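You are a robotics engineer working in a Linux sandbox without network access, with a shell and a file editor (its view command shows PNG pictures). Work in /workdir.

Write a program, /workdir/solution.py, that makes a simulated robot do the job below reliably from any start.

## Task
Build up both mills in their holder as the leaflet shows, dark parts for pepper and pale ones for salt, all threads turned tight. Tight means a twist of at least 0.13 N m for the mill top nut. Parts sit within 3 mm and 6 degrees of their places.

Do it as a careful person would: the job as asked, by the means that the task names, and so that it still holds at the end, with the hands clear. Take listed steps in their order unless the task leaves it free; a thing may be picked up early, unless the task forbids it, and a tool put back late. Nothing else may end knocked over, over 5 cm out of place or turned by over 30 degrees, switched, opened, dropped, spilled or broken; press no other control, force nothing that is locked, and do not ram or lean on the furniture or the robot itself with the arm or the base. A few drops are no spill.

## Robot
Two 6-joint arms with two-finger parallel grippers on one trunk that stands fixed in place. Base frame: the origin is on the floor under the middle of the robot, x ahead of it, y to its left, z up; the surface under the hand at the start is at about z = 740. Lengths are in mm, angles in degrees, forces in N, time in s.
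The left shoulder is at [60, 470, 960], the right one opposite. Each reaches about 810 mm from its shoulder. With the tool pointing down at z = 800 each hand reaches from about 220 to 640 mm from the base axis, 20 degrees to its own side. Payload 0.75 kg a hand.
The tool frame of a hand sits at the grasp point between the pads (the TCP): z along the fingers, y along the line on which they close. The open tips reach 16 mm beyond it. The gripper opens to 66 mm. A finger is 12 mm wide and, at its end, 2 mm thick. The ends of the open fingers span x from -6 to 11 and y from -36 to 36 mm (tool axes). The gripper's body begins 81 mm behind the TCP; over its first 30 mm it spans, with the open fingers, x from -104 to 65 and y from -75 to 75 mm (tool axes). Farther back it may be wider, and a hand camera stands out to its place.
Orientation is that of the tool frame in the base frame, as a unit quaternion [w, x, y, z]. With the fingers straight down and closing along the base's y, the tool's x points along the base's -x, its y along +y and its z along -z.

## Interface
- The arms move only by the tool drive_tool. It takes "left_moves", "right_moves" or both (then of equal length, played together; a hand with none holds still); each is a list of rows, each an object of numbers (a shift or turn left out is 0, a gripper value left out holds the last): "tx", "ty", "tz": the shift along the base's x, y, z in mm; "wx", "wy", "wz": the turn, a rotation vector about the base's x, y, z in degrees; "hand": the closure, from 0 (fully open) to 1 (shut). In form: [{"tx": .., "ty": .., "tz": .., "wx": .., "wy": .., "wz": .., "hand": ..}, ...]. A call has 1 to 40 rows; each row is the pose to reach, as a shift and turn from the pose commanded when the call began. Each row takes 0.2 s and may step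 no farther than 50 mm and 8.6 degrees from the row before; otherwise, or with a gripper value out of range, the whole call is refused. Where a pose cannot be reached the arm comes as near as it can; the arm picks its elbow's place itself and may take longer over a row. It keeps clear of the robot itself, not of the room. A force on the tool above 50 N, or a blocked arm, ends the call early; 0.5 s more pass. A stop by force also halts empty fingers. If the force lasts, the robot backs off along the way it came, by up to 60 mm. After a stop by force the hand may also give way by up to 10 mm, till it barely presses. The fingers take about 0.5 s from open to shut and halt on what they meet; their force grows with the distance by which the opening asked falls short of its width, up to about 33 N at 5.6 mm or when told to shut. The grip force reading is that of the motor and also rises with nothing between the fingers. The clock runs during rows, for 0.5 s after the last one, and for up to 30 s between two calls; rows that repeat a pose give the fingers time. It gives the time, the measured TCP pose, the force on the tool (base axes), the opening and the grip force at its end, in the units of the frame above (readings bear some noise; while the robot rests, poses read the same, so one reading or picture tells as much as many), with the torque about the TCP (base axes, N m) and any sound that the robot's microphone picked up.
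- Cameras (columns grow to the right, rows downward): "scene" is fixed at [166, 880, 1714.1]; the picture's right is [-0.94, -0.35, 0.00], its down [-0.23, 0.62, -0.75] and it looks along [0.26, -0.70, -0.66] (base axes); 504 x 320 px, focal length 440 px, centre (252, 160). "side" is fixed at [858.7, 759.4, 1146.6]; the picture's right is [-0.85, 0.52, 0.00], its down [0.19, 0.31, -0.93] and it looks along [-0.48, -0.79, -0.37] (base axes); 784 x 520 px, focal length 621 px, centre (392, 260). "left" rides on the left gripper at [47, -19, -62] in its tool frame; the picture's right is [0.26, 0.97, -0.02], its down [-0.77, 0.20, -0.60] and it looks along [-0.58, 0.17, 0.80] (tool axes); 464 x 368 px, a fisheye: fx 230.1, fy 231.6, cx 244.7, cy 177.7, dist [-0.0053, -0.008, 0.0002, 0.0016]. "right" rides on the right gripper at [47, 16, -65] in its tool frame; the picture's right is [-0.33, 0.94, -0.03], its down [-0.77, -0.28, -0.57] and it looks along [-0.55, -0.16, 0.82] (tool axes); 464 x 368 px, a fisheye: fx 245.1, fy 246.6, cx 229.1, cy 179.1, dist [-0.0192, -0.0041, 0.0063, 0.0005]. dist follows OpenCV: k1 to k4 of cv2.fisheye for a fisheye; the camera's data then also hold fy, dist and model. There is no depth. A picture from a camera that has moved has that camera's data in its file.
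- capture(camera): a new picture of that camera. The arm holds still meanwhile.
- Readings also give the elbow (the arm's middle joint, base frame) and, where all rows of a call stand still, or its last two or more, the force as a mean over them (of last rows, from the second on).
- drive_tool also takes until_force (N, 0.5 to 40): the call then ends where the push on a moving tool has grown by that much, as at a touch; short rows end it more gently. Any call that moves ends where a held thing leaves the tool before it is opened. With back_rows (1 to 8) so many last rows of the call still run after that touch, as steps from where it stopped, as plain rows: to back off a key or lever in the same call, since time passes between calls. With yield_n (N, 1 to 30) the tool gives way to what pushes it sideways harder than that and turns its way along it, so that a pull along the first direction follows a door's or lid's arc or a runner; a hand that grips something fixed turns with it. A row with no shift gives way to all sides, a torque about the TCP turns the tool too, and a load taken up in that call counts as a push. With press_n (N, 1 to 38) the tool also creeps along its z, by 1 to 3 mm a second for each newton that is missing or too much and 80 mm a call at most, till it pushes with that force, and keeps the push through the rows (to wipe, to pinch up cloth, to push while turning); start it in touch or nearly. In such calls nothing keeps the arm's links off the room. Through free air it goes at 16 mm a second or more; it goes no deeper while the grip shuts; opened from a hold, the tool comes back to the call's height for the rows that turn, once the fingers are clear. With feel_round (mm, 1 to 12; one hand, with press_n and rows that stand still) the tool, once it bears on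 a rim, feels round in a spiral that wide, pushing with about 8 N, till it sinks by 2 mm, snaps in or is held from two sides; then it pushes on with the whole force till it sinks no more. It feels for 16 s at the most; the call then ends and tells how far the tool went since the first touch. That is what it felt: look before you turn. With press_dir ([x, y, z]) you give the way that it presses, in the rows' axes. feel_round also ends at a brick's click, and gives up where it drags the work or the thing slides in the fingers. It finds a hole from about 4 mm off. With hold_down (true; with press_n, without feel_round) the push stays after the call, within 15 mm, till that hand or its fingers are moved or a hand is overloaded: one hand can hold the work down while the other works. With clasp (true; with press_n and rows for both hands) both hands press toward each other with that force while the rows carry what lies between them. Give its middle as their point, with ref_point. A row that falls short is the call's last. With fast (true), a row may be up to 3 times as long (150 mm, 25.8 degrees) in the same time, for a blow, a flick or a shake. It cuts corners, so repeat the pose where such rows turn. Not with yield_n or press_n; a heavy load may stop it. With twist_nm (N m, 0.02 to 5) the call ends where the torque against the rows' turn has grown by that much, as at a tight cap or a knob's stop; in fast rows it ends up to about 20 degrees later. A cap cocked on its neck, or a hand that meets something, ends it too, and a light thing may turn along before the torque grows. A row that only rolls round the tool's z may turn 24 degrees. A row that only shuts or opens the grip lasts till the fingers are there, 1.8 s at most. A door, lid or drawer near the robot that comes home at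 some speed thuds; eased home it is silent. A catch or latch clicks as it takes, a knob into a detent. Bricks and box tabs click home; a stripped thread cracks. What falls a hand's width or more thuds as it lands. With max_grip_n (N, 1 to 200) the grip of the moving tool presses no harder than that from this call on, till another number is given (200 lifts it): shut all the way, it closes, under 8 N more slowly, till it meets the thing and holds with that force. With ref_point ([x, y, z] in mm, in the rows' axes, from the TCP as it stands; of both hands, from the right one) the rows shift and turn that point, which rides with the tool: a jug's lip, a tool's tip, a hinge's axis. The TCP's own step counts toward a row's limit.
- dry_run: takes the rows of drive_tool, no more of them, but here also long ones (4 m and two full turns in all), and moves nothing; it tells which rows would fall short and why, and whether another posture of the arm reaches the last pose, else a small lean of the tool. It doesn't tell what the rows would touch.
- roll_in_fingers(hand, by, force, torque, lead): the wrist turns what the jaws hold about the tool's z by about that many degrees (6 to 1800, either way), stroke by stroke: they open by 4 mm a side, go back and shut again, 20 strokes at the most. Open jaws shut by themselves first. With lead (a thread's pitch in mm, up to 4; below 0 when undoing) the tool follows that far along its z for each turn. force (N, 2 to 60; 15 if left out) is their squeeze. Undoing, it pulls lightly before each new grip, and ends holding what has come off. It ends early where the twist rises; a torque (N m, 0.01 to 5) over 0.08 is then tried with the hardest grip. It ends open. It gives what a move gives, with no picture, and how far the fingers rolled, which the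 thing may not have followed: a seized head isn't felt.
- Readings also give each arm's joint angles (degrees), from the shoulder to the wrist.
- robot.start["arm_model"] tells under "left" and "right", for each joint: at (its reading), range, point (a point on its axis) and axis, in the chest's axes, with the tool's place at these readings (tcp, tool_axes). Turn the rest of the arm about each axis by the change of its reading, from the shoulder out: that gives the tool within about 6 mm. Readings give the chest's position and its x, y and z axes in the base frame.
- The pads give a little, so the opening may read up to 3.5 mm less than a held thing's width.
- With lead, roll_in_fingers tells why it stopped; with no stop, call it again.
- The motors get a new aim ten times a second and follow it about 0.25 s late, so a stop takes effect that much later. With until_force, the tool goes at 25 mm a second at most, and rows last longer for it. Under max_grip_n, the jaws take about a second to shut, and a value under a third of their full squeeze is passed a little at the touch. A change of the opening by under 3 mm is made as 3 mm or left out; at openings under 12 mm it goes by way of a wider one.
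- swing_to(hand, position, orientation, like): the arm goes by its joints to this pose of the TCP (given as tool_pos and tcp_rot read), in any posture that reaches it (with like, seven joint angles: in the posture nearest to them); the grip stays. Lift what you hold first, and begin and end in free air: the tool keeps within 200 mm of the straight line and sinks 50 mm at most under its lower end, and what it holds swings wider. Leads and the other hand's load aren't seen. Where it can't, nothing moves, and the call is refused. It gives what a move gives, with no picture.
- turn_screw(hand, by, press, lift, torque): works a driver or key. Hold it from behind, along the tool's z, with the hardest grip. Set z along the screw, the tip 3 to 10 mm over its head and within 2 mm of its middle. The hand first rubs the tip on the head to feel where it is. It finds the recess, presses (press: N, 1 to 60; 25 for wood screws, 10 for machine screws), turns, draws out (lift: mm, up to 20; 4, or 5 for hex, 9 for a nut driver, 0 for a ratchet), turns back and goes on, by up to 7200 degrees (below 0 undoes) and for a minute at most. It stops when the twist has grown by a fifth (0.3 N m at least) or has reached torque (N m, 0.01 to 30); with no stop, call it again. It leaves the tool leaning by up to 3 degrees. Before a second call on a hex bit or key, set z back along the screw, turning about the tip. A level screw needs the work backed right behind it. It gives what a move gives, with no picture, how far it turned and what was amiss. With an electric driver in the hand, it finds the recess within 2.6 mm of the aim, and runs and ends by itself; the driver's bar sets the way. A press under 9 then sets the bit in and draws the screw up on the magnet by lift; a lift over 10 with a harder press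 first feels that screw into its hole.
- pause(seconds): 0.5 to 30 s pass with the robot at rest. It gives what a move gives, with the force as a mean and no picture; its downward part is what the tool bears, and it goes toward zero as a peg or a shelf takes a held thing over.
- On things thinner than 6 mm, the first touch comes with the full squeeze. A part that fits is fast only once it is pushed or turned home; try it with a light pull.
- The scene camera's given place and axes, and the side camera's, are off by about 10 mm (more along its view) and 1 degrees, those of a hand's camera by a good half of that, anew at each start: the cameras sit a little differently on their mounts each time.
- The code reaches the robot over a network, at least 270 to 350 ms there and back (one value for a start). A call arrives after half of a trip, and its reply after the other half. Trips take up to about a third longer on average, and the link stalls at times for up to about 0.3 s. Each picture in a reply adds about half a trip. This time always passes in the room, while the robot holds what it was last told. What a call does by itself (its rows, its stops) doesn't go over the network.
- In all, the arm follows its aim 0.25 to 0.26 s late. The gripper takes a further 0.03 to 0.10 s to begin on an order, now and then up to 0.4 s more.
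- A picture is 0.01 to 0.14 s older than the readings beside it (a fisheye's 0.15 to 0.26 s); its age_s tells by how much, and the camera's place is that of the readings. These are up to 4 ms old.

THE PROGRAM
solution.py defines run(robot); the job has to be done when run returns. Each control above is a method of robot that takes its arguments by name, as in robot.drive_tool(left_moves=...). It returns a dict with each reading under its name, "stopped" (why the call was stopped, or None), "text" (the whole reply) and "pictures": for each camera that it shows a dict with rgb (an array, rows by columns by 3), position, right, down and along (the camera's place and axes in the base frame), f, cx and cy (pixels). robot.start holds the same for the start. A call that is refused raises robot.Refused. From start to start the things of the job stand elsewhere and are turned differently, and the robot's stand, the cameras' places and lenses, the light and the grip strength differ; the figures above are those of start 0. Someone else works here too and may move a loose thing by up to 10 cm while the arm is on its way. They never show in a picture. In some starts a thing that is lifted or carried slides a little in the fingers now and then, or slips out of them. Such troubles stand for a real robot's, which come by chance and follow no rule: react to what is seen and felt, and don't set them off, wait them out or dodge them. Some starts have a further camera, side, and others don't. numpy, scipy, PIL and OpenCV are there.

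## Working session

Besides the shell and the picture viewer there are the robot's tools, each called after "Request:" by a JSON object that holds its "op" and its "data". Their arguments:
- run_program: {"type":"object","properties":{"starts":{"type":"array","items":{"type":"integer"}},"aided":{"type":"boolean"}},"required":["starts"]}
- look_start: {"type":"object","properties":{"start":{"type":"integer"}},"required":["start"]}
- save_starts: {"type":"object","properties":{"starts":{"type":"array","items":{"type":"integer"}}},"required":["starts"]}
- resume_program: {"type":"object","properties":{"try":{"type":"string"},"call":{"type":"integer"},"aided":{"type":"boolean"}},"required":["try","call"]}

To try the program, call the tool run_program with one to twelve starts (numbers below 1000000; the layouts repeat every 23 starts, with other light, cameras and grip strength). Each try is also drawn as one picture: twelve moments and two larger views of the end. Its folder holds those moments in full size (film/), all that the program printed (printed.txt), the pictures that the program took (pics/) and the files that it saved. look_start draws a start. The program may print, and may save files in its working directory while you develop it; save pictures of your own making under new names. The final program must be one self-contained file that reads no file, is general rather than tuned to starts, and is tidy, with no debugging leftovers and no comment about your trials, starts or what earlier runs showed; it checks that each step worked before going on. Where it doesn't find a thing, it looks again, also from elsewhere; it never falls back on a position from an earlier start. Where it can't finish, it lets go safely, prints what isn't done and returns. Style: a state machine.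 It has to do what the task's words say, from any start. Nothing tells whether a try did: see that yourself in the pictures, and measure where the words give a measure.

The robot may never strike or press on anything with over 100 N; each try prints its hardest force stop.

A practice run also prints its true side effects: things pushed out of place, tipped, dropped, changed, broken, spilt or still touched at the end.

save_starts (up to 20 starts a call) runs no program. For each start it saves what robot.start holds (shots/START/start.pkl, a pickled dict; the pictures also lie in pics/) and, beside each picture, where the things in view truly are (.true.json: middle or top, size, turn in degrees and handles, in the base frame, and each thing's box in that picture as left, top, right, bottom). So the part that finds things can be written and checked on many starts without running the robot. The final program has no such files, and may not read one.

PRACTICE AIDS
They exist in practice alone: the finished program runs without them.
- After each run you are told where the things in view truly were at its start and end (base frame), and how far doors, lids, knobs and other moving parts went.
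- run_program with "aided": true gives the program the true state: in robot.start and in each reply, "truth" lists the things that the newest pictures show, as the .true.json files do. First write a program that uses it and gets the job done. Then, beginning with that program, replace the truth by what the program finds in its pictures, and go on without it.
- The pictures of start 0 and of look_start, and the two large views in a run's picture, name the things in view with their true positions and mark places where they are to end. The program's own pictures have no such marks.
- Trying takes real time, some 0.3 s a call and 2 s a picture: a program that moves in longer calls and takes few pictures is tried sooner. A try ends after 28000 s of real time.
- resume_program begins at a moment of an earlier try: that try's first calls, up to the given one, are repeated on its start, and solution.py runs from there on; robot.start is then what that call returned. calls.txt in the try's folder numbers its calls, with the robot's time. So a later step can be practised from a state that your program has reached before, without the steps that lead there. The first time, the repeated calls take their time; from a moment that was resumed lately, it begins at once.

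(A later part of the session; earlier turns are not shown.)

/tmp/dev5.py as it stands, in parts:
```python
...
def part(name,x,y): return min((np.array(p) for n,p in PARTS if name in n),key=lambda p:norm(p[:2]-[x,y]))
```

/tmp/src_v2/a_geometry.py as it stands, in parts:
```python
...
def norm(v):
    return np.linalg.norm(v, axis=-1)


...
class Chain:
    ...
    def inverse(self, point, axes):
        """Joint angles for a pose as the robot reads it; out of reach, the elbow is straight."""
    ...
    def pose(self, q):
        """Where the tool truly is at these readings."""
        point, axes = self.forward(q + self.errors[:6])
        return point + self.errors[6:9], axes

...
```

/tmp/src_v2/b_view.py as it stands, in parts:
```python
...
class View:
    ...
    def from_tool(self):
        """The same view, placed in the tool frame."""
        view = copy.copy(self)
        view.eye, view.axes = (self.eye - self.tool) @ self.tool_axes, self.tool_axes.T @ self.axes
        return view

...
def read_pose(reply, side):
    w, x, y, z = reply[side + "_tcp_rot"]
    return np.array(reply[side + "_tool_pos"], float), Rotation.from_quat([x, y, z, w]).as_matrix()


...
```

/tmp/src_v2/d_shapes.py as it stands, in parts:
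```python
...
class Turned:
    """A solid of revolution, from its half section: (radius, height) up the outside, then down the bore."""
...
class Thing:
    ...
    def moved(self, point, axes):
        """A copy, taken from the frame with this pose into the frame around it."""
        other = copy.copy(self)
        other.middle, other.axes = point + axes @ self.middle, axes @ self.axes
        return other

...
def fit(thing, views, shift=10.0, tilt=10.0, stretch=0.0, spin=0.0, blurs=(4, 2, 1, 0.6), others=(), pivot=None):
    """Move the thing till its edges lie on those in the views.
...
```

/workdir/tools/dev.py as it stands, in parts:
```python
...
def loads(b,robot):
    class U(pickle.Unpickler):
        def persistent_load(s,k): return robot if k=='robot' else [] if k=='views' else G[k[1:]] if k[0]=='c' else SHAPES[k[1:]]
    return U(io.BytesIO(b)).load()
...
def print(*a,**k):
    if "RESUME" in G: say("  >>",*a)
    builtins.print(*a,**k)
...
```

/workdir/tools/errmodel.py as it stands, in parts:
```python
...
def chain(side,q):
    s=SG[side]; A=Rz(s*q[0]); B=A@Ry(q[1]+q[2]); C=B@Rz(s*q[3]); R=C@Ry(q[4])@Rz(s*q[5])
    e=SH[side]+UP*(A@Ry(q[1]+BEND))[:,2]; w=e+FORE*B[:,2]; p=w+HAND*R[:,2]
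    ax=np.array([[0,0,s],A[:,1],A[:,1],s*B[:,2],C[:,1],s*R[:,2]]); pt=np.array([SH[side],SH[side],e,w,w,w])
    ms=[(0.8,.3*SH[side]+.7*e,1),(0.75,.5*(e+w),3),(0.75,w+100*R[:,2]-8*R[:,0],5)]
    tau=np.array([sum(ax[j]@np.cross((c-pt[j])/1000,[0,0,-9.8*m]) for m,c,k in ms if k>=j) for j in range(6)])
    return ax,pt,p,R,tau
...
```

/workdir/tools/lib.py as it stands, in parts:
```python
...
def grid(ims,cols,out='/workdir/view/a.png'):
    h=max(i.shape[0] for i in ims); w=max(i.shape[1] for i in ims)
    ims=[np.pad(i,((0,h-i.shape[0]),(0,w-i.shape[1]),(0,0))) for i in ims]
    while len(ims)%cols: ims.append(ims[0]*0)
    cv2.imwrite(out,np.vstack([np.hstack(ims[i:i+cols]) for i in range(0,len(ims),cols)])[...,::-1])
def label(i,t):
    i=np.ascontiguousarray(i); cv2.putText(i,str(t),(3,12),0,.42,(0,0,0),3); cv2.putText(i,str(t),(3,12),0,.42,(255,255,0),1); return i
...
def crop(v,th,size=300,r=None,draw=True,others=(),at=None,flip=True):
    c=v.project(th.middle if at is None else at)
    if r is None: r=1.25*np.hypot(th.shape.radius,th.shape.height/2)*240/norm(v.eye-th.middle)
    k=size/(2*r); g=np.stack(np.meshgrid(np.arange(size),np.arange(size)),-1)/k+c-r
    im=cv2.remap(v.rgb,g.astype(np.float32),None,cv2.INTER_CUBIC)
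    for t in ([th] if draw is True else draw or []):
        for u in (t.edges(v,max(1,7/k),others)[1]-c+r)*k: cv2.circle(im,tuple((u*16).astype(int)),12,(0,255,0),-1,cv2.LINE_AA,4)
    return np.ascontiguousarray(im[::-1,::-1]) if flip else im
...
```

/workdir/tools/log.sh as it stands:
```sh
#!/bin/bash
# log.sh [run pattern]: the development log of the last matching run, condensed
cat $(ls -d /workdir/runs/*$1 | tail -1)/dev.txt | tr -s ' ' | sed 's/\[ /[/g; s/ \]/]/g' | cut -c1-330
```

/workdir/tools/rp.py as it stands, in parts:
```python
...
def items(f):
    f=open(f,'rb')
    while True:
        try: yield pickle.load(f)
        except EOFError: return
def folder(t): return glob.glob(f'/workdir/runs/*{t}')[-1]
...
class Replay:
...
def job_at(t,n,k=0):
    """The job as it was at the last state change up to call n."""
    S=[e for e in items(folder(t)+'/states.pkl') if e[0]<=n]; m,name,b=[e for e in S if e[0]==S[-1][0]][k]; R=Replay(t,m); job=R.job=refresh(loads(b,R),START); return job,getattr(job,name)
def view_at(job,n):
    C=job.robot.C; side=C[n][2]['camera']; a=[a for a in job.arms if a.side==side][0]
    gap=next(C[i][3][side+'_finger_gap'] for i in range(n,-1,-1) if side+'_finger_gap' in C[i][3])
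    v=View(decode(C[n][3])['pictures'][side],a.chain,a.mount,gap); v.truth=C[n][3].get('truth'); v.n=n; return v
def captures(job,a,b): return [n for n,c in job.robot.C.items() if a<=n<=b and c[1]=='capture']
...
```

View /workdir/view/a.png

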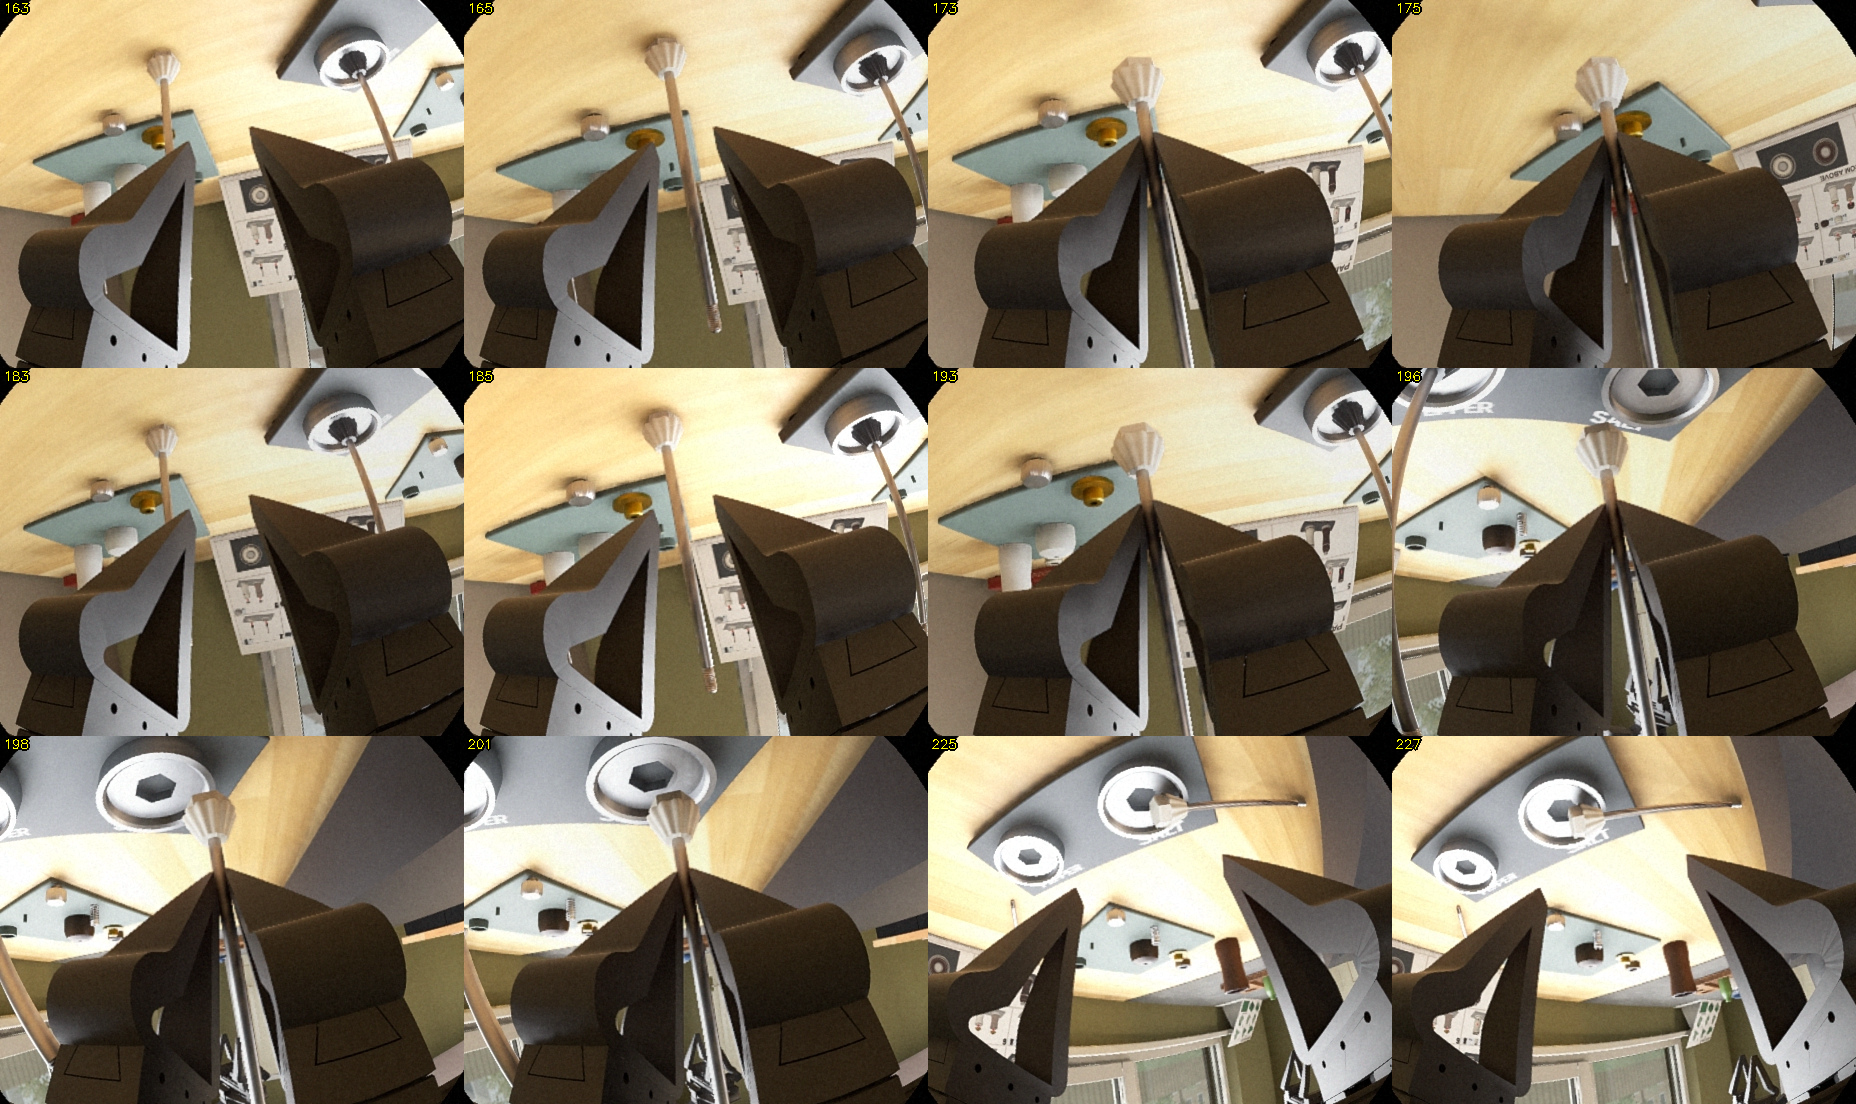

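```bash
cd /workdir/tools; ./log.sh 031_start6 | grep -v '^ fit\|^ adv\|^ feel\|^ loose' | grep -v ' choose\| lift [0-9]$\| lower\| thread [0-9]$\| aim [0-9] \| check [0-9]$' | cut -c1-150 | tr '\n' ';' ; echo; ./log.sh 031_start6 | awk '/ pick 10 /{f=1} f' | cut -c1-230 | head -150 | grep -v "tilt 17[0-9]"
```

```text
0 0s start 0;4 4s survey 0;66 234s tow 0;83 824s pick 0 left pepper shaft pepper [588.4 205.1 830.6] pitch 42 h 42 ;116 885s pick 1 right salt shaft salt [615.4 -144.1 829.2] pitch 36 h 42 ;155 958s pick 2 left salt ring salt [429.3 183.9 761.7] pitch 30 h 9 ;203 1039s pick 3 left pepper ring pepper [464.8 432.4 753.7] pitch 30 h 9 ;248 1108s pick 4 left salt spring None [540.3 322.2 766.3] pitch 30 h 17 ; glitter 0.66; coils 0.67;290 1172s pick 5 right pepper spring None [484.4 -142.6 767.] pitch 30 h 17 ; glitter 0.42; coils 0.58;336 1241s pick 6 left pepper body pepper [539.8 444. 796.] pitch 10 h 86 ;408 1375s pick 7 right salt body salt [645.6 -206.3 802.] pitch 20 h 86 ;465 1485s pick 8 right pepper guide None [578. -230.3 760.5] pitch 20 h 11 ;507 1566s pick 9 right salt guide None [462.8 -347.7 757.6] pitch 20 h 11 ;549 1650s pick 10 right pepper head pepper [559.6 -295.5 769.9] pitch 10 h 15 ;560 1663s lift 10;562 1666s aim 10 gap 46.2;567 1678s thread 10;587 1717s check 10;591 1721s pick 11 left salt head salt [612.8 296.9 770.5] pitch 10 h 15 ; >> pick: the head isn't where it was;598 1736s recover 11;598 1736s start 11;602 1742s survey 11;664 1842s pick 11 left salt head salt [574.7 258. 770.9] pitch 10 h 15 ;675 1860s lift 11; ! 676 drive_tool {} stopped in row 5 (left hand): the held thing left the tool; the commanded pose is now the measured one | ; >> lift: stopped in row 5 (left hand): the held thing left the tool; the commanded pose is now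 the measured one;676 1863s recover 11;678 1865s start 11;682 1871s survey 11;744 1971s pick 11 left salt head salt [577.3 260.5 770.9] pitch 10 h 15 ;755 1989s lift 11;757 1992s aim 11 gap 47.2;762 2006s thread 11;781 2042s check 11;785 2048s pick 12 right pepper nut None [462. -202.5 762.] pitch 0 h 10 ;798 2065s lift 12;800 2068s aim 12 gap 22.5;805 2082s thread 12;848 2253s lift 12;850 2263s aim 12 gap 22.5; >> aim: the shaft isn't where it was;854 2285s recover 12;854 2285s lift 12;856 2296s put_aside 12 gap 22.8; >> put_aside: the nut isn't in the fingers;858 2318s recover 12;860 2322s start 12;865 2328s survey 12;927 2420s pick 12 left pepper nut None [489.9 181.7 762.1] pitch 0 h 10 ;938 2437s lift 12;940 2440s aim 12 gap 22.8; >> aim: the shaft isn't where it was;945 2454s recover 12;945 2454s lift 12;947 2457s put_aside 12 gap 22.8;955 2472s pick 12 left salt nut None [351.1 174.4 758.3] pitch 0 h 10 ;966 2484s lift 12;968 2487s aim 12 gap 22.5;972 2497s thread 12;992 2543s screw 12;993 2555s regrip 12;998 2565s screw 12;999 2577s regrip 12;1004 2588s screw 12;1005 2599s regrip 12;1010 2610s screw 12;1011 2622s regrip 12;1016 2631s screw 12;1017 2643s regrip 12;1022 2654s screw 12;1025 2688s regrip 12;1030 2697s screw 12;1033 2744s regrip 12;1038 2753s screw 12; ! 1039 drive_tool {'twist_nm': 0.17} stopped in row 4 (left hand): the torque grew by the amount asked; the commanded pose is now the measured one | ;1039 2759s tighten 12; >> salt nut: tight at 0.27 N m;1049 2793s check 12;1054 2801s fetch 13; >> fetch: no way to slide the holder;1054 2801s recover 13;1054 2801s start 13;1058 2806s survey 13;1120 2892s fetch 13; >> fetch: the mill isn't in the fingers;1129 2907s recover 13;1131 2910s start 13;1135 2915s survey 13;1197 3002s rearrange 13; >> rearrange: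 the nut can't be gripped;1197 3003s recover 13;1197 3003s start 13;1201 3009s survey 13;1263 3107s rearrange 13;1263 3107s pick 13 right pepper nut None [615. -143.1 762.6] pitch 42 h 10 aside; >> pick: the nut isn't in the fingers;1274 3124s recover 13; ! 1276 drive_tool {} stopped in row 6 (right hand): the held thing left the tool; the commanded pose is now the measured one | ; >> recover: stopped in row 6 (right hand): the held thing left the tool; the commanded pose is now the measured one;1276 3128s recover 13;
549 1650s pick 10 right pepper head pepper [559.6 -295.5 769.9] pitch 10 h 15 
 fit 554 pick head [559.7 -295.1 769.6] moved [0.1 0.4 -0.3] tilt 0.7 m 0.54 true-fit [0.3 0.1 2.4] tilt 0
 adv 559 True (-5.4 2.1 25.6) (-5.1 0.7 13.2) (-0.9 1.2 8.9) (-1.3 0.9 1.9) (0.2 0.2 0.3)
560 1663s lift 10
 fit 562 measure_held head [4. 0.1 11.7] moved [-0.4 0.1 -0.4] tilt 1.0 m 0.53 true-fit [0.2 0.2 2.6] tilt 1
 fit 562 measure_held head [4. 0.1 11.7] moved [-0.4 0.1 -0.3] tilt 1.1 m 0.53 true-fit [0.2 0.2 2.6] tilt 1
562 1666s aim 10 gap 46.2
 fit 567 measure_held head [3.9 0.1 11.9] moved [-0.6 0.1 -0.1] tilt 0.4 m 0.47 true-fit [-0.2 0.7 1.7] tilt 0
 fit 567 measure_held head [3.8 0.1 12.] moved [-0.6 0.1 -0.1] tilt 0.5 m 0.47 true-fit [-0.2 0.7 1.7] tilt 0
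 fit 567 measure_mill body [284.2 -32.3 817.8] moved [0.2 -0.6 0.6] tilt 0.1 m 0.31 true-fit [-0.2 0.3 1.2] tilt 0
 fit 567 measure_rod shaft [283.8 -32.8 836.8] moved [-0.5 -0.2 0.1] tilt 0.3 m 0.34 true-fit [0.2 0.8 1.2] tilt 0 dyaw 1
567 1678s thread 10
 adv 578 True (0.2 0.5 10.9) (0.1 0.3 9.8) (0.0 0.3 6.2) (-0.6 -0.9 3.1) (-0.6 -0.7 2.1) (-0.6 -0.7 0.0) (0.3 1.0 -2.4) (-0.2 0.4 -4.5) (-0.2 0.1 -5.5) (-0.4 -0.0 -8.0)
578 1696s lower 10
 adv 580 True (-0.1 -0.6 26.0) (-0.2 -0.1 12.0)
 feel 585 (-0.1 -0.3 8.6) (-0.2 -0.1 6.0) (-0.0 0.6 3.0) (-0.2 0.1 -0.1) (-0.0 0.4 -0.5)
587 1717s check 10
 fit 591 measure_mill head [284.4 -30.6 885.5] moved [0.2 1.8 -0.4] tilt 0.1 m 0.44 true-fit [0.6 -0.4 1.5] tilt 0
 fit 591 check head [284.3 -30.7 885.5] moved [-0. -0. -0.] tilt 0.4 m 0.44 true-fit [0.7 -0.3 1.5] tilt 0
 fit 591 check head [284.3 -30.7 885.5] moved [-0.1 -0. -4.] tilt 0.6 m 0.44 true-fit [0.7 -0.3 1.5] tilt 0
591 1721s choose 11
591 1721s pick 11 left salt head salt [612.8 296.9 770.5] pitch 10 h 15 
 fit 598 pick head [608.9 293.4 769.6] moved [-3.9 -3.5 -0.9] tilt 1.8 m 0.02 true-fit [-34.9 -35.4 2.4] tilt 0
 fit 598 pick head [608. 289.7 772.3] moved [-0.9 -3.7 2.7] tilt 78.7 m 0.07 true-fit [-34. -31.7 -0.3] tilt 0
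 >> pick: the head isn't where it was
598 1736s recover 11
598 1736s start 11
602 1742s survey 11
664 1841s choose 11
 loose heads(575,258):0.94 nut(490,182):1.14 nut(463,-202):0.63 holder 0.16
664 1842s pick 11 left salt head salt [574.7 258. 770.9] pitch 10 h 15 
 fit 669 pick head [574.3 258.4 772.3] moved [-0.4 0.3 1.3] tilt 0.8 m 0.53 true-fit [-0.3 -0.4 -0.3] tilt 0
 fit 669 pick head [572.9 258.9 765.3] moved [-1.3 0.5 -6.9] tilt 169.8 m 0.22 true-fit [1.1 -0.9 6.7] tilt 0
 adv 674 True (-2.8 2.0 24.4) (-2.3 0.5 14.3) (-2.1 0.1 7.8) (-1.9 0.0 3.0) (-0.3 -0.5 -0.3)
675 1860s lift 11
 ! 676 drive_tool {} stopped in row 5 (left hand): the held thing left the tool; the commanded pose is now the measured one | 
 >> lift: stopped in row 5 (left hand): the held thing left the tool; the commanded pose is now the measured one
676 1863s recover 11
678 1865s start 11
682 1871s survey 11
744 1970s choose 11
 loose heads(577,260):0.92 nut(490,182):1.21 nut(462,-203):0.70 holder 0.17
744 1971s pick 11 left salt head salt [577.3 260.5 770.9] pitch 10 h 15 
 fit 749 pick head [577. 261.2 772.5] moved [-0.4 0.7 1.6] tilt 0.7 m 0.53 true-fit [0. -1.2 -0.5] tilt 0
 fit 749 pick head [576. 261.8 765.] moved [-1. 0.6 -7.5] tilt 169.8 m 0.23 true-fit [1. -1.8 7.] tilt 0
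 adv 754 True (-0.8 2.9 25.6) (-1.7 3.5 13.9) (-2.4 1.9 6.3) (-2.0 0.2 2.1) (1.5 -1.7 1.6)
755 1989s lift 11
 fit 757 measure_held head [5.6 0.5 13.8] moved [-0.2 0.5 0.7] tilt 0.5 m 0.42 true-fit [-0.4 -0.4 0.4] tilt 0
 fit 757 measure_held head [5.4 0.6 14.] moved [-0.3 0.6 0.9] tilt 0.6 m 0.42 true-fit [-0.6 -0.3 0.6] tilt 0
757 1992s aim 11 gap 47.2
 fit 762 measure_held head [5.6 0.6 13.7] moved [-0.1 0.6 0.6] tilt 0.5 m 0.43 true-fit [-0.8 -1.2 -0.5] tilt 1
 fit 762 measure_held head [5.6 0.6 13.8] moved [-0.2 0.6 0.7] tilt 0.6 m 0.43 true-fit [-0.8 -1.1 -0.4] tilt 1
 fit 762 measure_mill body [365.8 38.7 818.6] moved [0.6 0.8 -0.6] tilt 0.6 m 0.23 true-fit [-0.8 -0.7 0.4] tilt 0
 fit 762 measure_rod shaft [365.5 38.3 837.6] moved [-0.6 -0.4 -0.] tilt 0.4 m 0.30 true-fit [-0.5 -1.3 0.4] tilt 1 dyaw 1
762 2006s thread 11
 adv 773 True (-1.0 -0.2 9.9) (-0.3 -0.4 7.4) (0.3 -0.6 7.2) (0.5 -0.6 4.6) (-0.1 0.2 1.4) (-0.5 0.7 -1.5) (-0.4 0.7 -1.9) (-0.3 0.8 -4.4) (0.3 -0.4 -4.0) (0.5 -0.7 -6.4)
773 2022s lower 11
 adv 775 True (-0.6 0.4 24.6) (-0.4 1.0 12.4)
 feel 779 (-0.0 0.4 8.8) (0.4 -0.3 5.2) (0.2 0.1 1.0) (0.5 -1.3 1.0)
781 2042s check 11
 fit 785 measure_mill head [365.7 38.5 887.6] moved [-0.2 0.4 0.9] tilt 0.6 m 0.40 true-fit [-0.7 -1.5 -0.6] tilt 0
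 fit 785 check head [365.5 38.6 887.7] moved [-0.2 0.2 0.1] tilt 0.5 m 0.40 true-fit [-0.5 -1.6 -0.7] tilt 0
 fit 785 check head [365.2 38.9 887.9] moved [-0.4 0.4 -3.7] tilt 0.7 m 0.39 true-fit [-0.2 -1.9 -0.9] tilt 0
785 2048s choose 12
785 2048s pick 12 right pepper nut None [462. -202.5 762.] pitch 0 h 10 
 fit 792 pick nut [461.1 -203. 762.8] moved [-0.9 -0.5 0.8] tilt 0.6 m 0.47 true-fit [0.9 1. 1.2] tilt 0
 adv 797 True (1.0 0.7 25.5) (1.5 1.1 15.4) (-0.1 0.2 5.7) (-0.2 0.1 2.9) (-0.5 -0.2 -0.1)
798 2065s lift 12
 fit 800 measure_held nut [-0.2 0.1 11.] moved [0.8 0.1 -0.2] tilt 0.2 m 0.47 true-fit [0.4 1.2 0.4] tilt 1
 fit 800 measure_held nut [1.3 0.5 9.3] moved [2.4 0.5 -1.9] tilt 2.4 m 0.59 true-fit [1.1 2.7 -1.4] tilt 1
800 2068s aim 12 gap 22.5
 fit 805 measure_held nut [1.3 0.5 9.5] moved [-0. 0. 0.2] tilt 1.0 m 0.45 true-fit [-3. -0.9 -1.1] tilt 6
 fit 805 measure_held nut [1.1 0.4 9.8] moved [-0.3 -0. 0.5] tilt 2.2 m 0.47 true-fit [-2.7 -0.8 -0.9] tilt 6
 fit 805 measure_mill head [285. -31.4 884.9] moved [0.7 0.2 -2.4] tilt 0.4 m 0.37 true-fit [0. 0.4 2.1] tilt 0
 fit 805 measure_rod shaft [284.9 -32. 835.5] moved [-0.3 -0.5 -0.2] tilt 0.2 m 0.30 true-fit [-0.9 0. 2.5] tilt 0 dyaw 1
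805 2082s thread 12
 adv 812 False (-0.2 1.1 11.6) (-0.8 -0.2 8.0) (-0.8 -0.1 5.7) (-0.7 -0.2 3.7) (0.5 0.9 3.7) (1.3 2.0 3.6)
 adv 821 False (0.6 1.7 10.1) (-0.3 0.1 6.6) (-0.3 0.1 6.6) (-0.5 0.3 5.4) (-0.3 0.3 2.3) (0.6 0.2 1.3) (1.7 1.4 0.3) (1.3 0.1 -0.7)
 adv 830 False (0.6 1.1 10.9) (0.8 1.1 9.9) (0.2 0.4 5.2) (0.1 0.0 4.5) (-0.3 -0.2 1.5) (-0.3 -0.1 0.3) (-0.0 0.1 -0.5) (1.1 1.9 -0.4)
 adv 839 False (-1.4 0.6 7.8) (-1.4 0.5 6.6) (-0.8 0.3 6.6) (0.1 0.5 5.9) (-0.0 1.0 3.1) (0.0 0.8 1.8) (1.4 1.1 -0.3) (1.7 0.9 -0.4)
 adv 848 False (0.7 -1.3 9.6) (0.8 -0.9 8.1) (0.7 -0.8 4.9) (0.8 -0.6 4.6) (1.0 -0.6 3.5) (1.4 -0.2 0.8) (1.8 0.7 -0.5) (2.0 1.6 -1.0)
848 2253s lift 12
 fit 850 measure_held nut [1.3 0.4 9.2] moved [-0.1 -0.1 -0.1] tilt 1.4 m 0.38 true-fit [-2.9 -0.7 -1.7] tilt 1
 fit 850 measure_held nut [1.7 0.5 8.7] moved [0.4 0.1 -0.6] tilt 4.6 m 0.48 true-fit [-3.5 -0.7 -2.1] tilt 1
850 2263s aim 12 gap 22.5
 fit 854 measure_held nut [1.4 0.4 9.9] moved [0.1 -0. 0.6] tilt 1.7 m 0.37 true-fit [-3.7 0.2 -1.8] tilt 9
 fit 854 measure_held nut [1.9 0.5 9.] moved [0.6 0. -0.3] tilt 8.7 m 0.40 true-fit [-4.4 -0.1 -2.6] tilt 9
 fit 854 measure_mill head [283.2 -30.8 885.5] moved [-1.8 0.6 0.6] tilt 0.4 m 0.01 true-fit [-9.2 -24.2 9.5] tilt 8
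 fit 854 measure_rod shaft [283.5 -30.9 835.7] moved [-1.7 0.6 -0.1] tilt 0.7 m 0.11 true-fit [-8.5 -17.1 13.3] tilt 9 dyaw -0
 >> aim: the shaft isn't where it was
854 2285s recover 12
854 2285s lift 12
 fit 856 measure_held nut [1.5 0.5 10.] moved [0.2 0. 0.7] tilt 1.9 m 0.40 true-fit [-3.1 0.4 -1.4] tilt 9
 fit 856 measure_held nut [1.9 0.5 9.3] moved [0.6 0.1 0.] tilt 11.2 m 0.46 true-fit [-3.7 0.1 -2.1] tilt 9
856 2296s put_aside 12 gap 22.8
 >> put_aside: the nut isn't in the fingers
858 2318s recover 12
860 2322s start 12
865 2328s survey 12
927 2420s choose 12
 loose nut(490,182):1.18 nut(615,-143)L30:0.71 holder 0.22
927 2420s pick 12 left pepper nut None [489.9 181.7 762.1] pitch 0 h 10 
 fit 932 pick nut [489.9 181. 762.6] moved [-0.1 -0.6 0.5] tilt 2.3 m 0.25 true-fit [-0.9 1. 1.4] tilt 0
 adv 937 True (-2.3 1.3 18.9) (-0.9 1.3 13.0) (-0.4 0.8 7.5) (-0.0 0.0 3.8) (-1.1 0.5 -1.0)
938 2437s lift 12
 fit 940 measure_held nut [0.3 0.4 10.6] moved [0.4 0.4 -0.4] tilt 0.5 m 0.35 true-fit [-1. -0. 0.6] tilt 0
 fit 940 measure_held nut [2.1 0.2 8.5] moved [2.1 0.2 -2.5] tilt 4.2 m 0.47 true-fit [-1.3 -1.9 -1.5] tilt 0
940 2440s aim 12 gap 22.8
 fit 945 measure_held nut [2.2 0.1 8.2] moved [0.1 -0.1 -0.3] tilt 0.5 m 0.57 true-fit [-0.3 2.2 -2.9] tilt 5
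 fit 945 measure_held nut [2.4 0. 7.9] moved [0.4 -0.2 -0.7] tilt 1.4 m 0.59 true-fit [-0.5 2.5 -3.2] tilt 5
 fit 945 measure_mill head [244.1 18. 887.5] moved [-2.5 0.5 0.5] tilt 0.4 m 0.01 true-fit [102.9 34. -0.5] tilt 0
 fit 945 measure_rod shaft [245. 17.4 837.8] moved [-1.8 0. 0.] tilt 0.7 m 0.04 true-fit [101. 34.6 0.2] tilt 0 dyaw -21
 >> aim: the shaft isn't where it was
945 2454s recover 12
945 2454s lift 12
 fit 947 measure_held nut [2.1 0.2 8.4] moved [0.1 -0. -0.2] tilt 0.3 m 0.51 true-fit [-0.6 2.2 -2.5] tilt 4
 fit 947 measure_held nut [2.3 0.1 8.1] moved [0.3 -0.1 -0.5] tilt 1.2 m 0.52 true-fit [-0.7 2.4 -2.8] tilt 4
947 2457s put_aside 12 gap 22.8
 fit 949 measure_held nut [2.2 0.2 8.3] moved [0.1 -0. -0.2] tilt 0.2 m 0.53 true-fit [-0.8 1.9 -2.3] tilt 4
 fit 949 measure_held nut [2.6 0.1 7.8] moved [0.5 -0.1 -0.8] tilt 1.1 m 0.56 true-fit [-1. 2.3 -2.8] tilt 4
 adv 953 False (-0.7 0.9 4.5) (-0.6 1.1 3.1) (1.4 -1.3 3.0)
955 2471s choose 12
955 2472s pick 12 left salt nut None [351.1 174.4 758.3] pitch 0 h 10 
 fit 960 pick nut [350.3 176.7 757.2] moved [-0.8 2.3 -1.1] tilt 1.2 m 0.36 true-fit [-0.3 0.3 -1.2] tilt 0
 adv 965 True (0.4 -1.4 25.3) (0.4 -1.2 15.4) (-1.4 0.6 6.7) (-1.7 1.3 3.0) (-0.3 -0.1 -0.7)
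966 2484s lift 12
 fit 968 measure_held nut [0.3 0.1 11.2] moved [0.6 0.1 0.2] tilt 0.5 m 0.37 true-fit [-0.2 0.9 -1.1] tilt 0
 fit 968 measure_held nut [2. -0.3 9.2] moved [2.2 -0.3 -1.9] tilt 3.1 m 0.50 true-fit [1. 2.1 -3.1] tilt 0
968 2487s aim 12 gap 22.5
 fit 972 measure_held nut [1.8 0. 9.7] moved [-0.2 0.3 0.6] tilt 0.4 m 0.51 true-fit [-1.7 1.7 -2.7] tilt 3
 fit 972 measure_held nut [1.4 0.2 10.3] moved [-0.6 0.5 1.2] tilt 2.0 m 0.53 true-fit [-1.3 1.4 -2.1] tilt 3
 fit 972 measure_mill head [347.5 52. 888.] moved [0.5 -0.3 0.9] tilt 0.5 m 0.26 true-fit [-0.5 0. -1.] tilt 0
 fit 972 measure_rod shaft [346.7 52.6 838.8] moved [-1.2 0. 0.] tilt 0.5 m 0.25 true-fit [-0.7 -0.6 -0.8] tilt 0 dyaw -21
972 2497s thread 12
 adv 982 False (-0.5 1.2 8.7) (-0.6 0.9 7.5) (-0.3 0.5 6.1) (-0.3 0.6 2.9) (0.8 -0.6 1.8) (1.0 0.2 -2.0) (1.0 0.1 -2.0) (0.9 -0.5 -2.2) (0.9 -0.8 -2.3)
 adv 992 False (0.2 0.5 10.7) (0.3 0.1 8.2) (0.2 0.5 5.6) (0.3 0.5 3.7) (0.6 0.9 1.2) (0.6 0.9 1.1) (0.8 0.4 -0.5) (0.7 -0.2 -2.3) (0.7 -2.2 -2.6)
992 2543s screw 12
993 2555s regrip 12
 adv 997 True (-2.7 -0.3 -1.4) (-0.0 1.1 -1.4)
998 2565s screw 12
999 2577s regrip 12
 adv 1003 True (0.6 1.7 -2.4) (-1.3 1.8 -2.0)
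1004 2588s screw 12
1005 2599s regrip 12
 adv 1009 True (-1.0 0.7 -0.7) (-1.0 0.7 -0.7)
1010 2610s screw 12
```

```bash
cd /workdir/tools; ./py <<'E'
job,st=job_at('031_start6',850); C=job.robot.C
for n in list(range(800,806))+list(range(838,861)):
    c=C[n]; r=c[3]
    if c[1]=='capture':
        print(n,[(t['name'][-5:],t['centre'],t.get('tilt')) for t in r['truth'] if ('pepper' in t['name'] and 'ring' not in t['name']) or 'holder' in t['name'] or 'nut' in t['name']])
    else: q=job.arm.chain.inverse(*read_pose(r,'right')); print(n,q,job.arm.chain.pose(q)[0],r['right_contact_force'],r['right_finger_gap'])
grid([label(view_at(job,n).rgb[20:260,100:380],n) for n in captures(job,792,858)],4)
E
```

```text
800 [('older', [328.0, -1.0, 761.0], 0), ('shaft', [284.0, -32.0, 838.0], 0), (' body', [284.0, -32.0, 819.0], 0), (' head', [285.0, -31.0, 887.0], 0), ('p nut', [489.0, 182.0, 764.0], 0), ('p nut', [461.0, -202.0, 799.0], 1)]
801 [  64.3   28.6   66.9    4.9   84.4 -135.3] [260.9 -15.7 963.2] [-2.4, -4.7, -5.0] 22.5
802 [  65.    29.1   69.1    5.2   82.2 -141.2] [254.  -14.2 947.3] [0.1, 1.6, 5.1] 22.5
803 [('older', [328.0, -1.0, 761.0], 0), ('shaft', [284.0, -32.0, 838.0], 0), (' body', [284.0, -32.0, 819.0], 0), (' head', [285.0, -31.0, 887.0], 0), ('p nut', [489.0, 182.0, 764.0], 0), ('p nut', [252.0, -14.0, 935.0], 6)]
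804 [  59.6   22.8   80.5    5.3   77.5 -146.9] [279.  -63.3 941.9] [4.2, 7.9, 1.9] 22.5
805 [('older', [328.0, -1.0, 761.0], 0), ('shaft', [284.0, -32.0, 838.0], 0), (' body', [284.0, -32.0, 819.0], 0), (' head', [285.0, -31.0, 887.0], 0), ('p nut', [489.0, 182.0, 764.0], 0), ('p nut', [277.0, -64.0, 930.0], 6)]
838 [  60.7   29.1   72.2    5.2   79.  -146.1] [286.  -32.3 931.6] [1.7, 4.1, 6.8] 22.5
839 [  60.7   29.    72.3    5.3   78.9 -146.3] [286.3 -32.5 931.4] [0.7, 2.4, 9.8] 22.5
840 [  61.    28.6   71.1    5.    80.8 -145.2] [284.2 -32.3 941.5] [0.8, 1.8, -8.7] 22.5
841 [  61.1   28.6   71.1    5.    80.7 -145. ] [284.  -31.9 941.5] [0.6, 2.0, 1.8] 22.5
842 [  61.    28.7   71.3    5.    80.3 -145. ] [284.1 -31.5 940. ] [0.4, 1.6, 2.5] 22.5
843 [  61.1   28.9   71.6    5.    80.  -145. ] [284.  -31.3 936.8] [0.5, 0.9, 2.7] 22.5
844 [  61.1   28.8   71.7    5.    79.7 -145. ] [284.1 -31.2 936.5] [1.6, 0.9, 4.3] 22.5
845 [  61.1   28.9   71.9    5.    79.5 -145.1] [284.3 -31.2 935.4] [1.0, 0.1, 3.8] 22.5
846 [  61.    29.1   72.     5.    79.1 -145. ] [284.6 -30.9 932.7] [0.9, -1.1, 4.5] 22.5
847 [  61.1   29.1   72.3    4.8   78.6 -144.8] [284.9 -30.  931.4] [3.1, 1.8, 7.5] 22.5
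848 [  61.1   29.1   72.3    4.9   78.2 -144.8] [285.2 -29.2 930.9] [5.1, 5.0, 12.5] 22.5
849 [  61.1   29.    71.1    5.    79.9 -144.9] [284.9 -29.7 938.1] [0.4, 0.7, -8.3] 22.5
850 [('older', [328.0, -1.0, 761.0], 0), ('shaft', [283.0, -31.0, 844.0], 1), (' body', [284.0, -32.0, 821.0], 0), (' head', [283.0, -31.0, 889.0], 0), ('p nut', [489.0, 182.0, 764.0], 0), ('p nut', [283.0, -30.0, 926.0], 1)]
851 [  64.5   29.    69.5    6.3   82.2 -142.1] [254.1 -16.  946.5] [-1.4, -2.5, -1.5] 22.5
852 [('older', [321.0, 6.0, 761.0], 0), ('shaft', [258.0, -15.0, 853.0], 4), (' body', [260.0, -16.0, 830.0], 4), (' head', [254.0, -16.0, 897.0], 4), ('p nut', [489.0, 182.0, 764.0], 0), ('p nut', [252.0, -16.0, 934.0], 4)]
853 [  59.6   22.7   80.5    7.    77.7 -148.2] [273.9 -60.7 942.9] [6.2, 14.4, 3.5] 22.8
854 [('older', [321.0, 5.0, 761.0], 0), ('shaft', [275.0, -48.0, 849.0], 9), (' body', [277.0, -45.0, 828.0], 8), (' head', [274.0, -55.0, 895.0], 8), ('p nut', [489.0, 182.0, 764.0], 0), ('p nut', [271.0, -60.0, 930.0], 9)]
855 [  59.7   22.7   80.4    7.1   77.9 -148.4] [273.3 -60.9 943.7] [-4.2, -7.3, -4.2] 22.8
856 [('older', [321.0, 5.0, 761.0], 0), ('shaft', [275.0, -48.0, 850.0], 9), (' body', [277.0, -45.0, 828.0], 9), (' head', [273.0, -55.0, 895.0], 9), ('p nut', [489.0, 182.0, 764.0], 0), ('p nut', [271.0, -60.0, 931.0], 9)]
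857 [  41.2   29.4  101.6    5.9   48.9 -141.6] [ 370.4 -177.7  792.6] [-0.2, 0.1, -2.5] 13.0
858 [('older', [298.0, 30.0, 761.0], 0), ('shaft', [364.0, -93.0, 771.0], 88), (' body', [361.0, -73.0, 771.0], 90), (' head', [364.0, -149.0, 772.0], 88), ('p nut', [489.0, 182.0, 764.0], 0), ('p nut', [365.0, -175.0, 773.0], 89)]
859 [  41.1   29.4  101.8    6.    48.5 -141.7] [ 371.1 -177.6  792.1] [6.9, 5.8, -1.6] 33.0
860 [  41.1   24.1  100.1    5.6   55.3 -141. ] [ 372.1 -176.9  838.8] [0.1, 0.9, -6.7] 33.0
```

View /workdir/view/a.png

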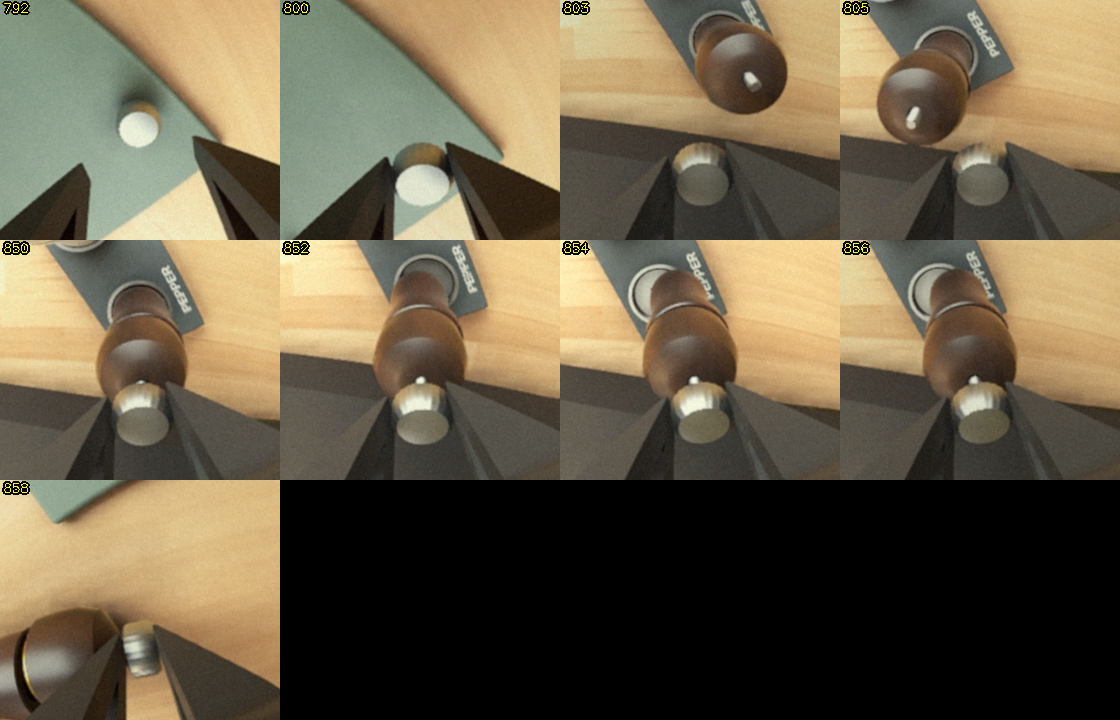

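```bash
cd /workdir/tools; ./py <<'E'
D=[]
for t in ('030_start1','030_start2','030_start3','031_start6'):
    Rp=Replay(t); S=list(items(folder(t)+'/states.pkl'))
    for (n0,name0,b0),(n,name,b) in zip(S,S[1:]):
        if name=='lift' and name0=='pick':
            job=loads(b,Rp)
            if job.part.kind!='nut': continue
            PV=[view_at(job,i) for i in captures(job,n0+1,n)]
            V=[view_at(job,i).from_tool() for i in captures(job,n+1,n+9)[:3]]
            D.append((job.part,PV,job.arm.pose,V))
def shape(rt,ht,re,he,hb,rb):
    r=lambda h:np.polyval(np.polyfit([hb,he,ht],[rb,re,rt],2),h)
    hs=np.linspace(hb,ht,6)
    return Turned((4.7,0),(4.7,hb),*[(r(h),h) for h in hs],(0,max(ht,17.6)),(0,10),(2.5,10),(2.5,0))
def score(x,show=False):
    sh=shape(*x); m=[]; ims=[]
    for p,PV,(pt,A),V in D:
        q=copy.copy(p); q.shape=sh; q.axes=np.eye(3); fit(q,PV,2,0,blurs=(3,2,1,.8)); h=q.moved(-pt@A,A.T); h.middle[1]=0; g=copy.copy(h)
        fit(h,V,1.5,0.5,blurs=(5,3,2,1.4,1)); m.append(h.margin+q.margin-.02*norm(h.middle-g.middle)**2)
        if show:
            s=fit(copy.copy(h),V,4,8,blurs=(14,9,5,3,2,1.4,1)); print('%.2f %.2f %.2f'%(q.margin,h.margin,s.margin),h.middle-g.middle,s.middle-g.middle,s.axis*57); ims+=[crop(V[0],h,200),crop(V[1],h,200)]
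    if show: grid(ims[:18],6)
    return np.mean(m)
for x in([9.5,16.7,11.8,10,3.7,9.6],[9.6,17.6,11.8,10.75,3.9,9.6]): print(x,score(x,True))
x=np.array(x); best=score(x)
for step in (.5,.25):
  for rep in range(2):
    for i in (0,2,3,4,5):
        for d in(step,-step):
            y=x.copy(); y[i]+=d; s=score(y)
            if s>best: best,x=s,y; break
  print(x.tolist(),best)
score(x,True)
E
```

```text
0.45 0.45 0.53 [ 1.5 -0.1 -1.6] [ 1.8 -0.3 -1.9] [ -3.    1.6 -56.9]
0.42 0.39 0.49 [ 1.4  1.  -2.4] [ 2.5  1.3 -4.2] [-30.   -0.7 -48.5]
0.36 0.37 0.50 [ 0.9  0.8 -2.5] [ 2.4  1.4 -4.4] [ -3.4  -5.  -56.7]
0.45 0.35 0.48 [ 1.2  0.7 -1.4] [ 1.9  0.8 -2.2] [ -5.1  -1.3 -56.8]
0.38 0.39 0.47 [ 2.1 -0.4 -2.1] [ 3.1 -0.8 -3.3] [ -3.1   1.9 -56.9]
0.39 0.44 0.52 [ 2.4  0.  -2.5] [ 3.  -0.  -3.2] [ -3.8  -0.8 -56.9]
0.45 0.34 0.41 [ 1.2  1.5 -1. ] [ 1.7  1.7 -1.7] [ -4.8   1.8 -56.8]
0.48 0.46 0.50 [ 2.   0.2 -1.5] [ 2.5  0.5 -2. ] [ -1.1  -1.8 -57. ]
0.25 0.45 0.57 [ 1.8  0.3 -2.3] [ 2.9  0.  -3.6] [ -3.9   0.6 -56.9]
0.35 0.44 0.52 [ 1.4  0.2 -0.6] [ 2.1  0.  -1.3] [ -3.1   0.8 -56.9]
[9.5, 16.7, 11.8, 10, 3.7, 9.6] 0.6696800349635703
0.45 0.45 0.53 [ 1.3 -0.  -1.3] [ 1.6 -0.3 -1.6] [ -2.9   1.9 -56.9]
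0.46 0.45 0.51 [ 0.8  0.8 -1.6] [ 1.5  1.  -2.7] [-29.4  -0.5 -48.8]
0.35 0.38 0.52 [ 0.7  0.8 -2.2] [ 2.   1.4 -3.8] [ -3.3  -5.  -56.7]
0.47 0.36 0.48 [ 0.9  0.6 -0.9] [ 1.6  0.7 -1.6] [ -5.   -1.3 -56.8]
0.40 0.41 0.47 [ 1.9 -0.3 -1.9] [ 2.5 -0.6 -2.6] [ -2.6   1.9 -56.9]
0.41 0.44 0.52 [ 1.9  0.1 -1.9] [ 2.5  0.1 -2.5] [ -3.6  -0.7 -56.9]
0.45 0.34 0.42 [ 0.8  1.4 -0.7] [ 1.3  1.5 -1.2] [ -4.5   2.2 -56.8]
0.47 0.48 0.52 [ 1.4  0.1 -0.9] [ 1.8  0.3 -1.4] [ -0.7  -1.5 -57. ]
0.24 0.48 0.58 [ 1.   0.4 -1.5] [ 1.8  0.2 -2.3] [ -3.3   0.5 -56.9]
0.35 0.46 0.52 [0.8 0.4 0.2] [1.2 0.3 0. ] [ -2.6   0.5 -56.9]
[9.6, 17.6, 11.8, 10.75, 3.9, 9.6] 0.7502288839943633
[9.6, 17.6, 11.8, 11.75, 2.9, 10.1] 0.8778159404187471
[9.6, 17.6, 11.8, 11.75, 2.9, 10.1] 0.8778159404187471
0.41 0.55 0.56 [ 0.7  0.1 -0.7] [ 0.8 -0.  -0.7] [ -0.8   0.9 -57. ]
0.49 0.50 0.49 [-0.6  0.4  0.1] [-0.6  0.4  0.3] [-27.3   0.2 -50. ]
0.35 0.48 0.53 [ 0.1  0.7 -1.5] [ 0.5  1.  -1.9] [ -1.   -3.7 -56.9]
0.46 0.46 0.49 [ 0.3  0.5 -0.2] [ 0.5  0.5 -0.4] [ -2.6  -0.9 -56.9]
0.40 0.48 0.48 [ 0.6  0.1 -0.5] [ 0.7  0.  -0.7] [ -0.1   0.4 -57. ]
0.41 0.48 0.50 [ 0.8  0.3 -0.6] [ 0.9  0.4 -0.7] [ -0.9  -1.7 -57. ]
0.50 0.39 0.47 [-0.1  1.1  0.2] [-0.1  0.6  0.5] [ -1.9   3.8 -56.8]
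0.45 0.53 0.55 [ 0.3 -0.   0.1] [0.2 0.  0.1] [  1.9  -0.3 -57. ]
0.24 0.56 0.56 [-0.3  0.8 -0.2] [-0.3  0.8 -0.2] [ -0.7  -0.6 -57. ]
0.38 0.51 0.51 [-0.5  0.7  1.6] [-0.8  0.8  2.1] [  0.2  -0.7 -57. ]
```

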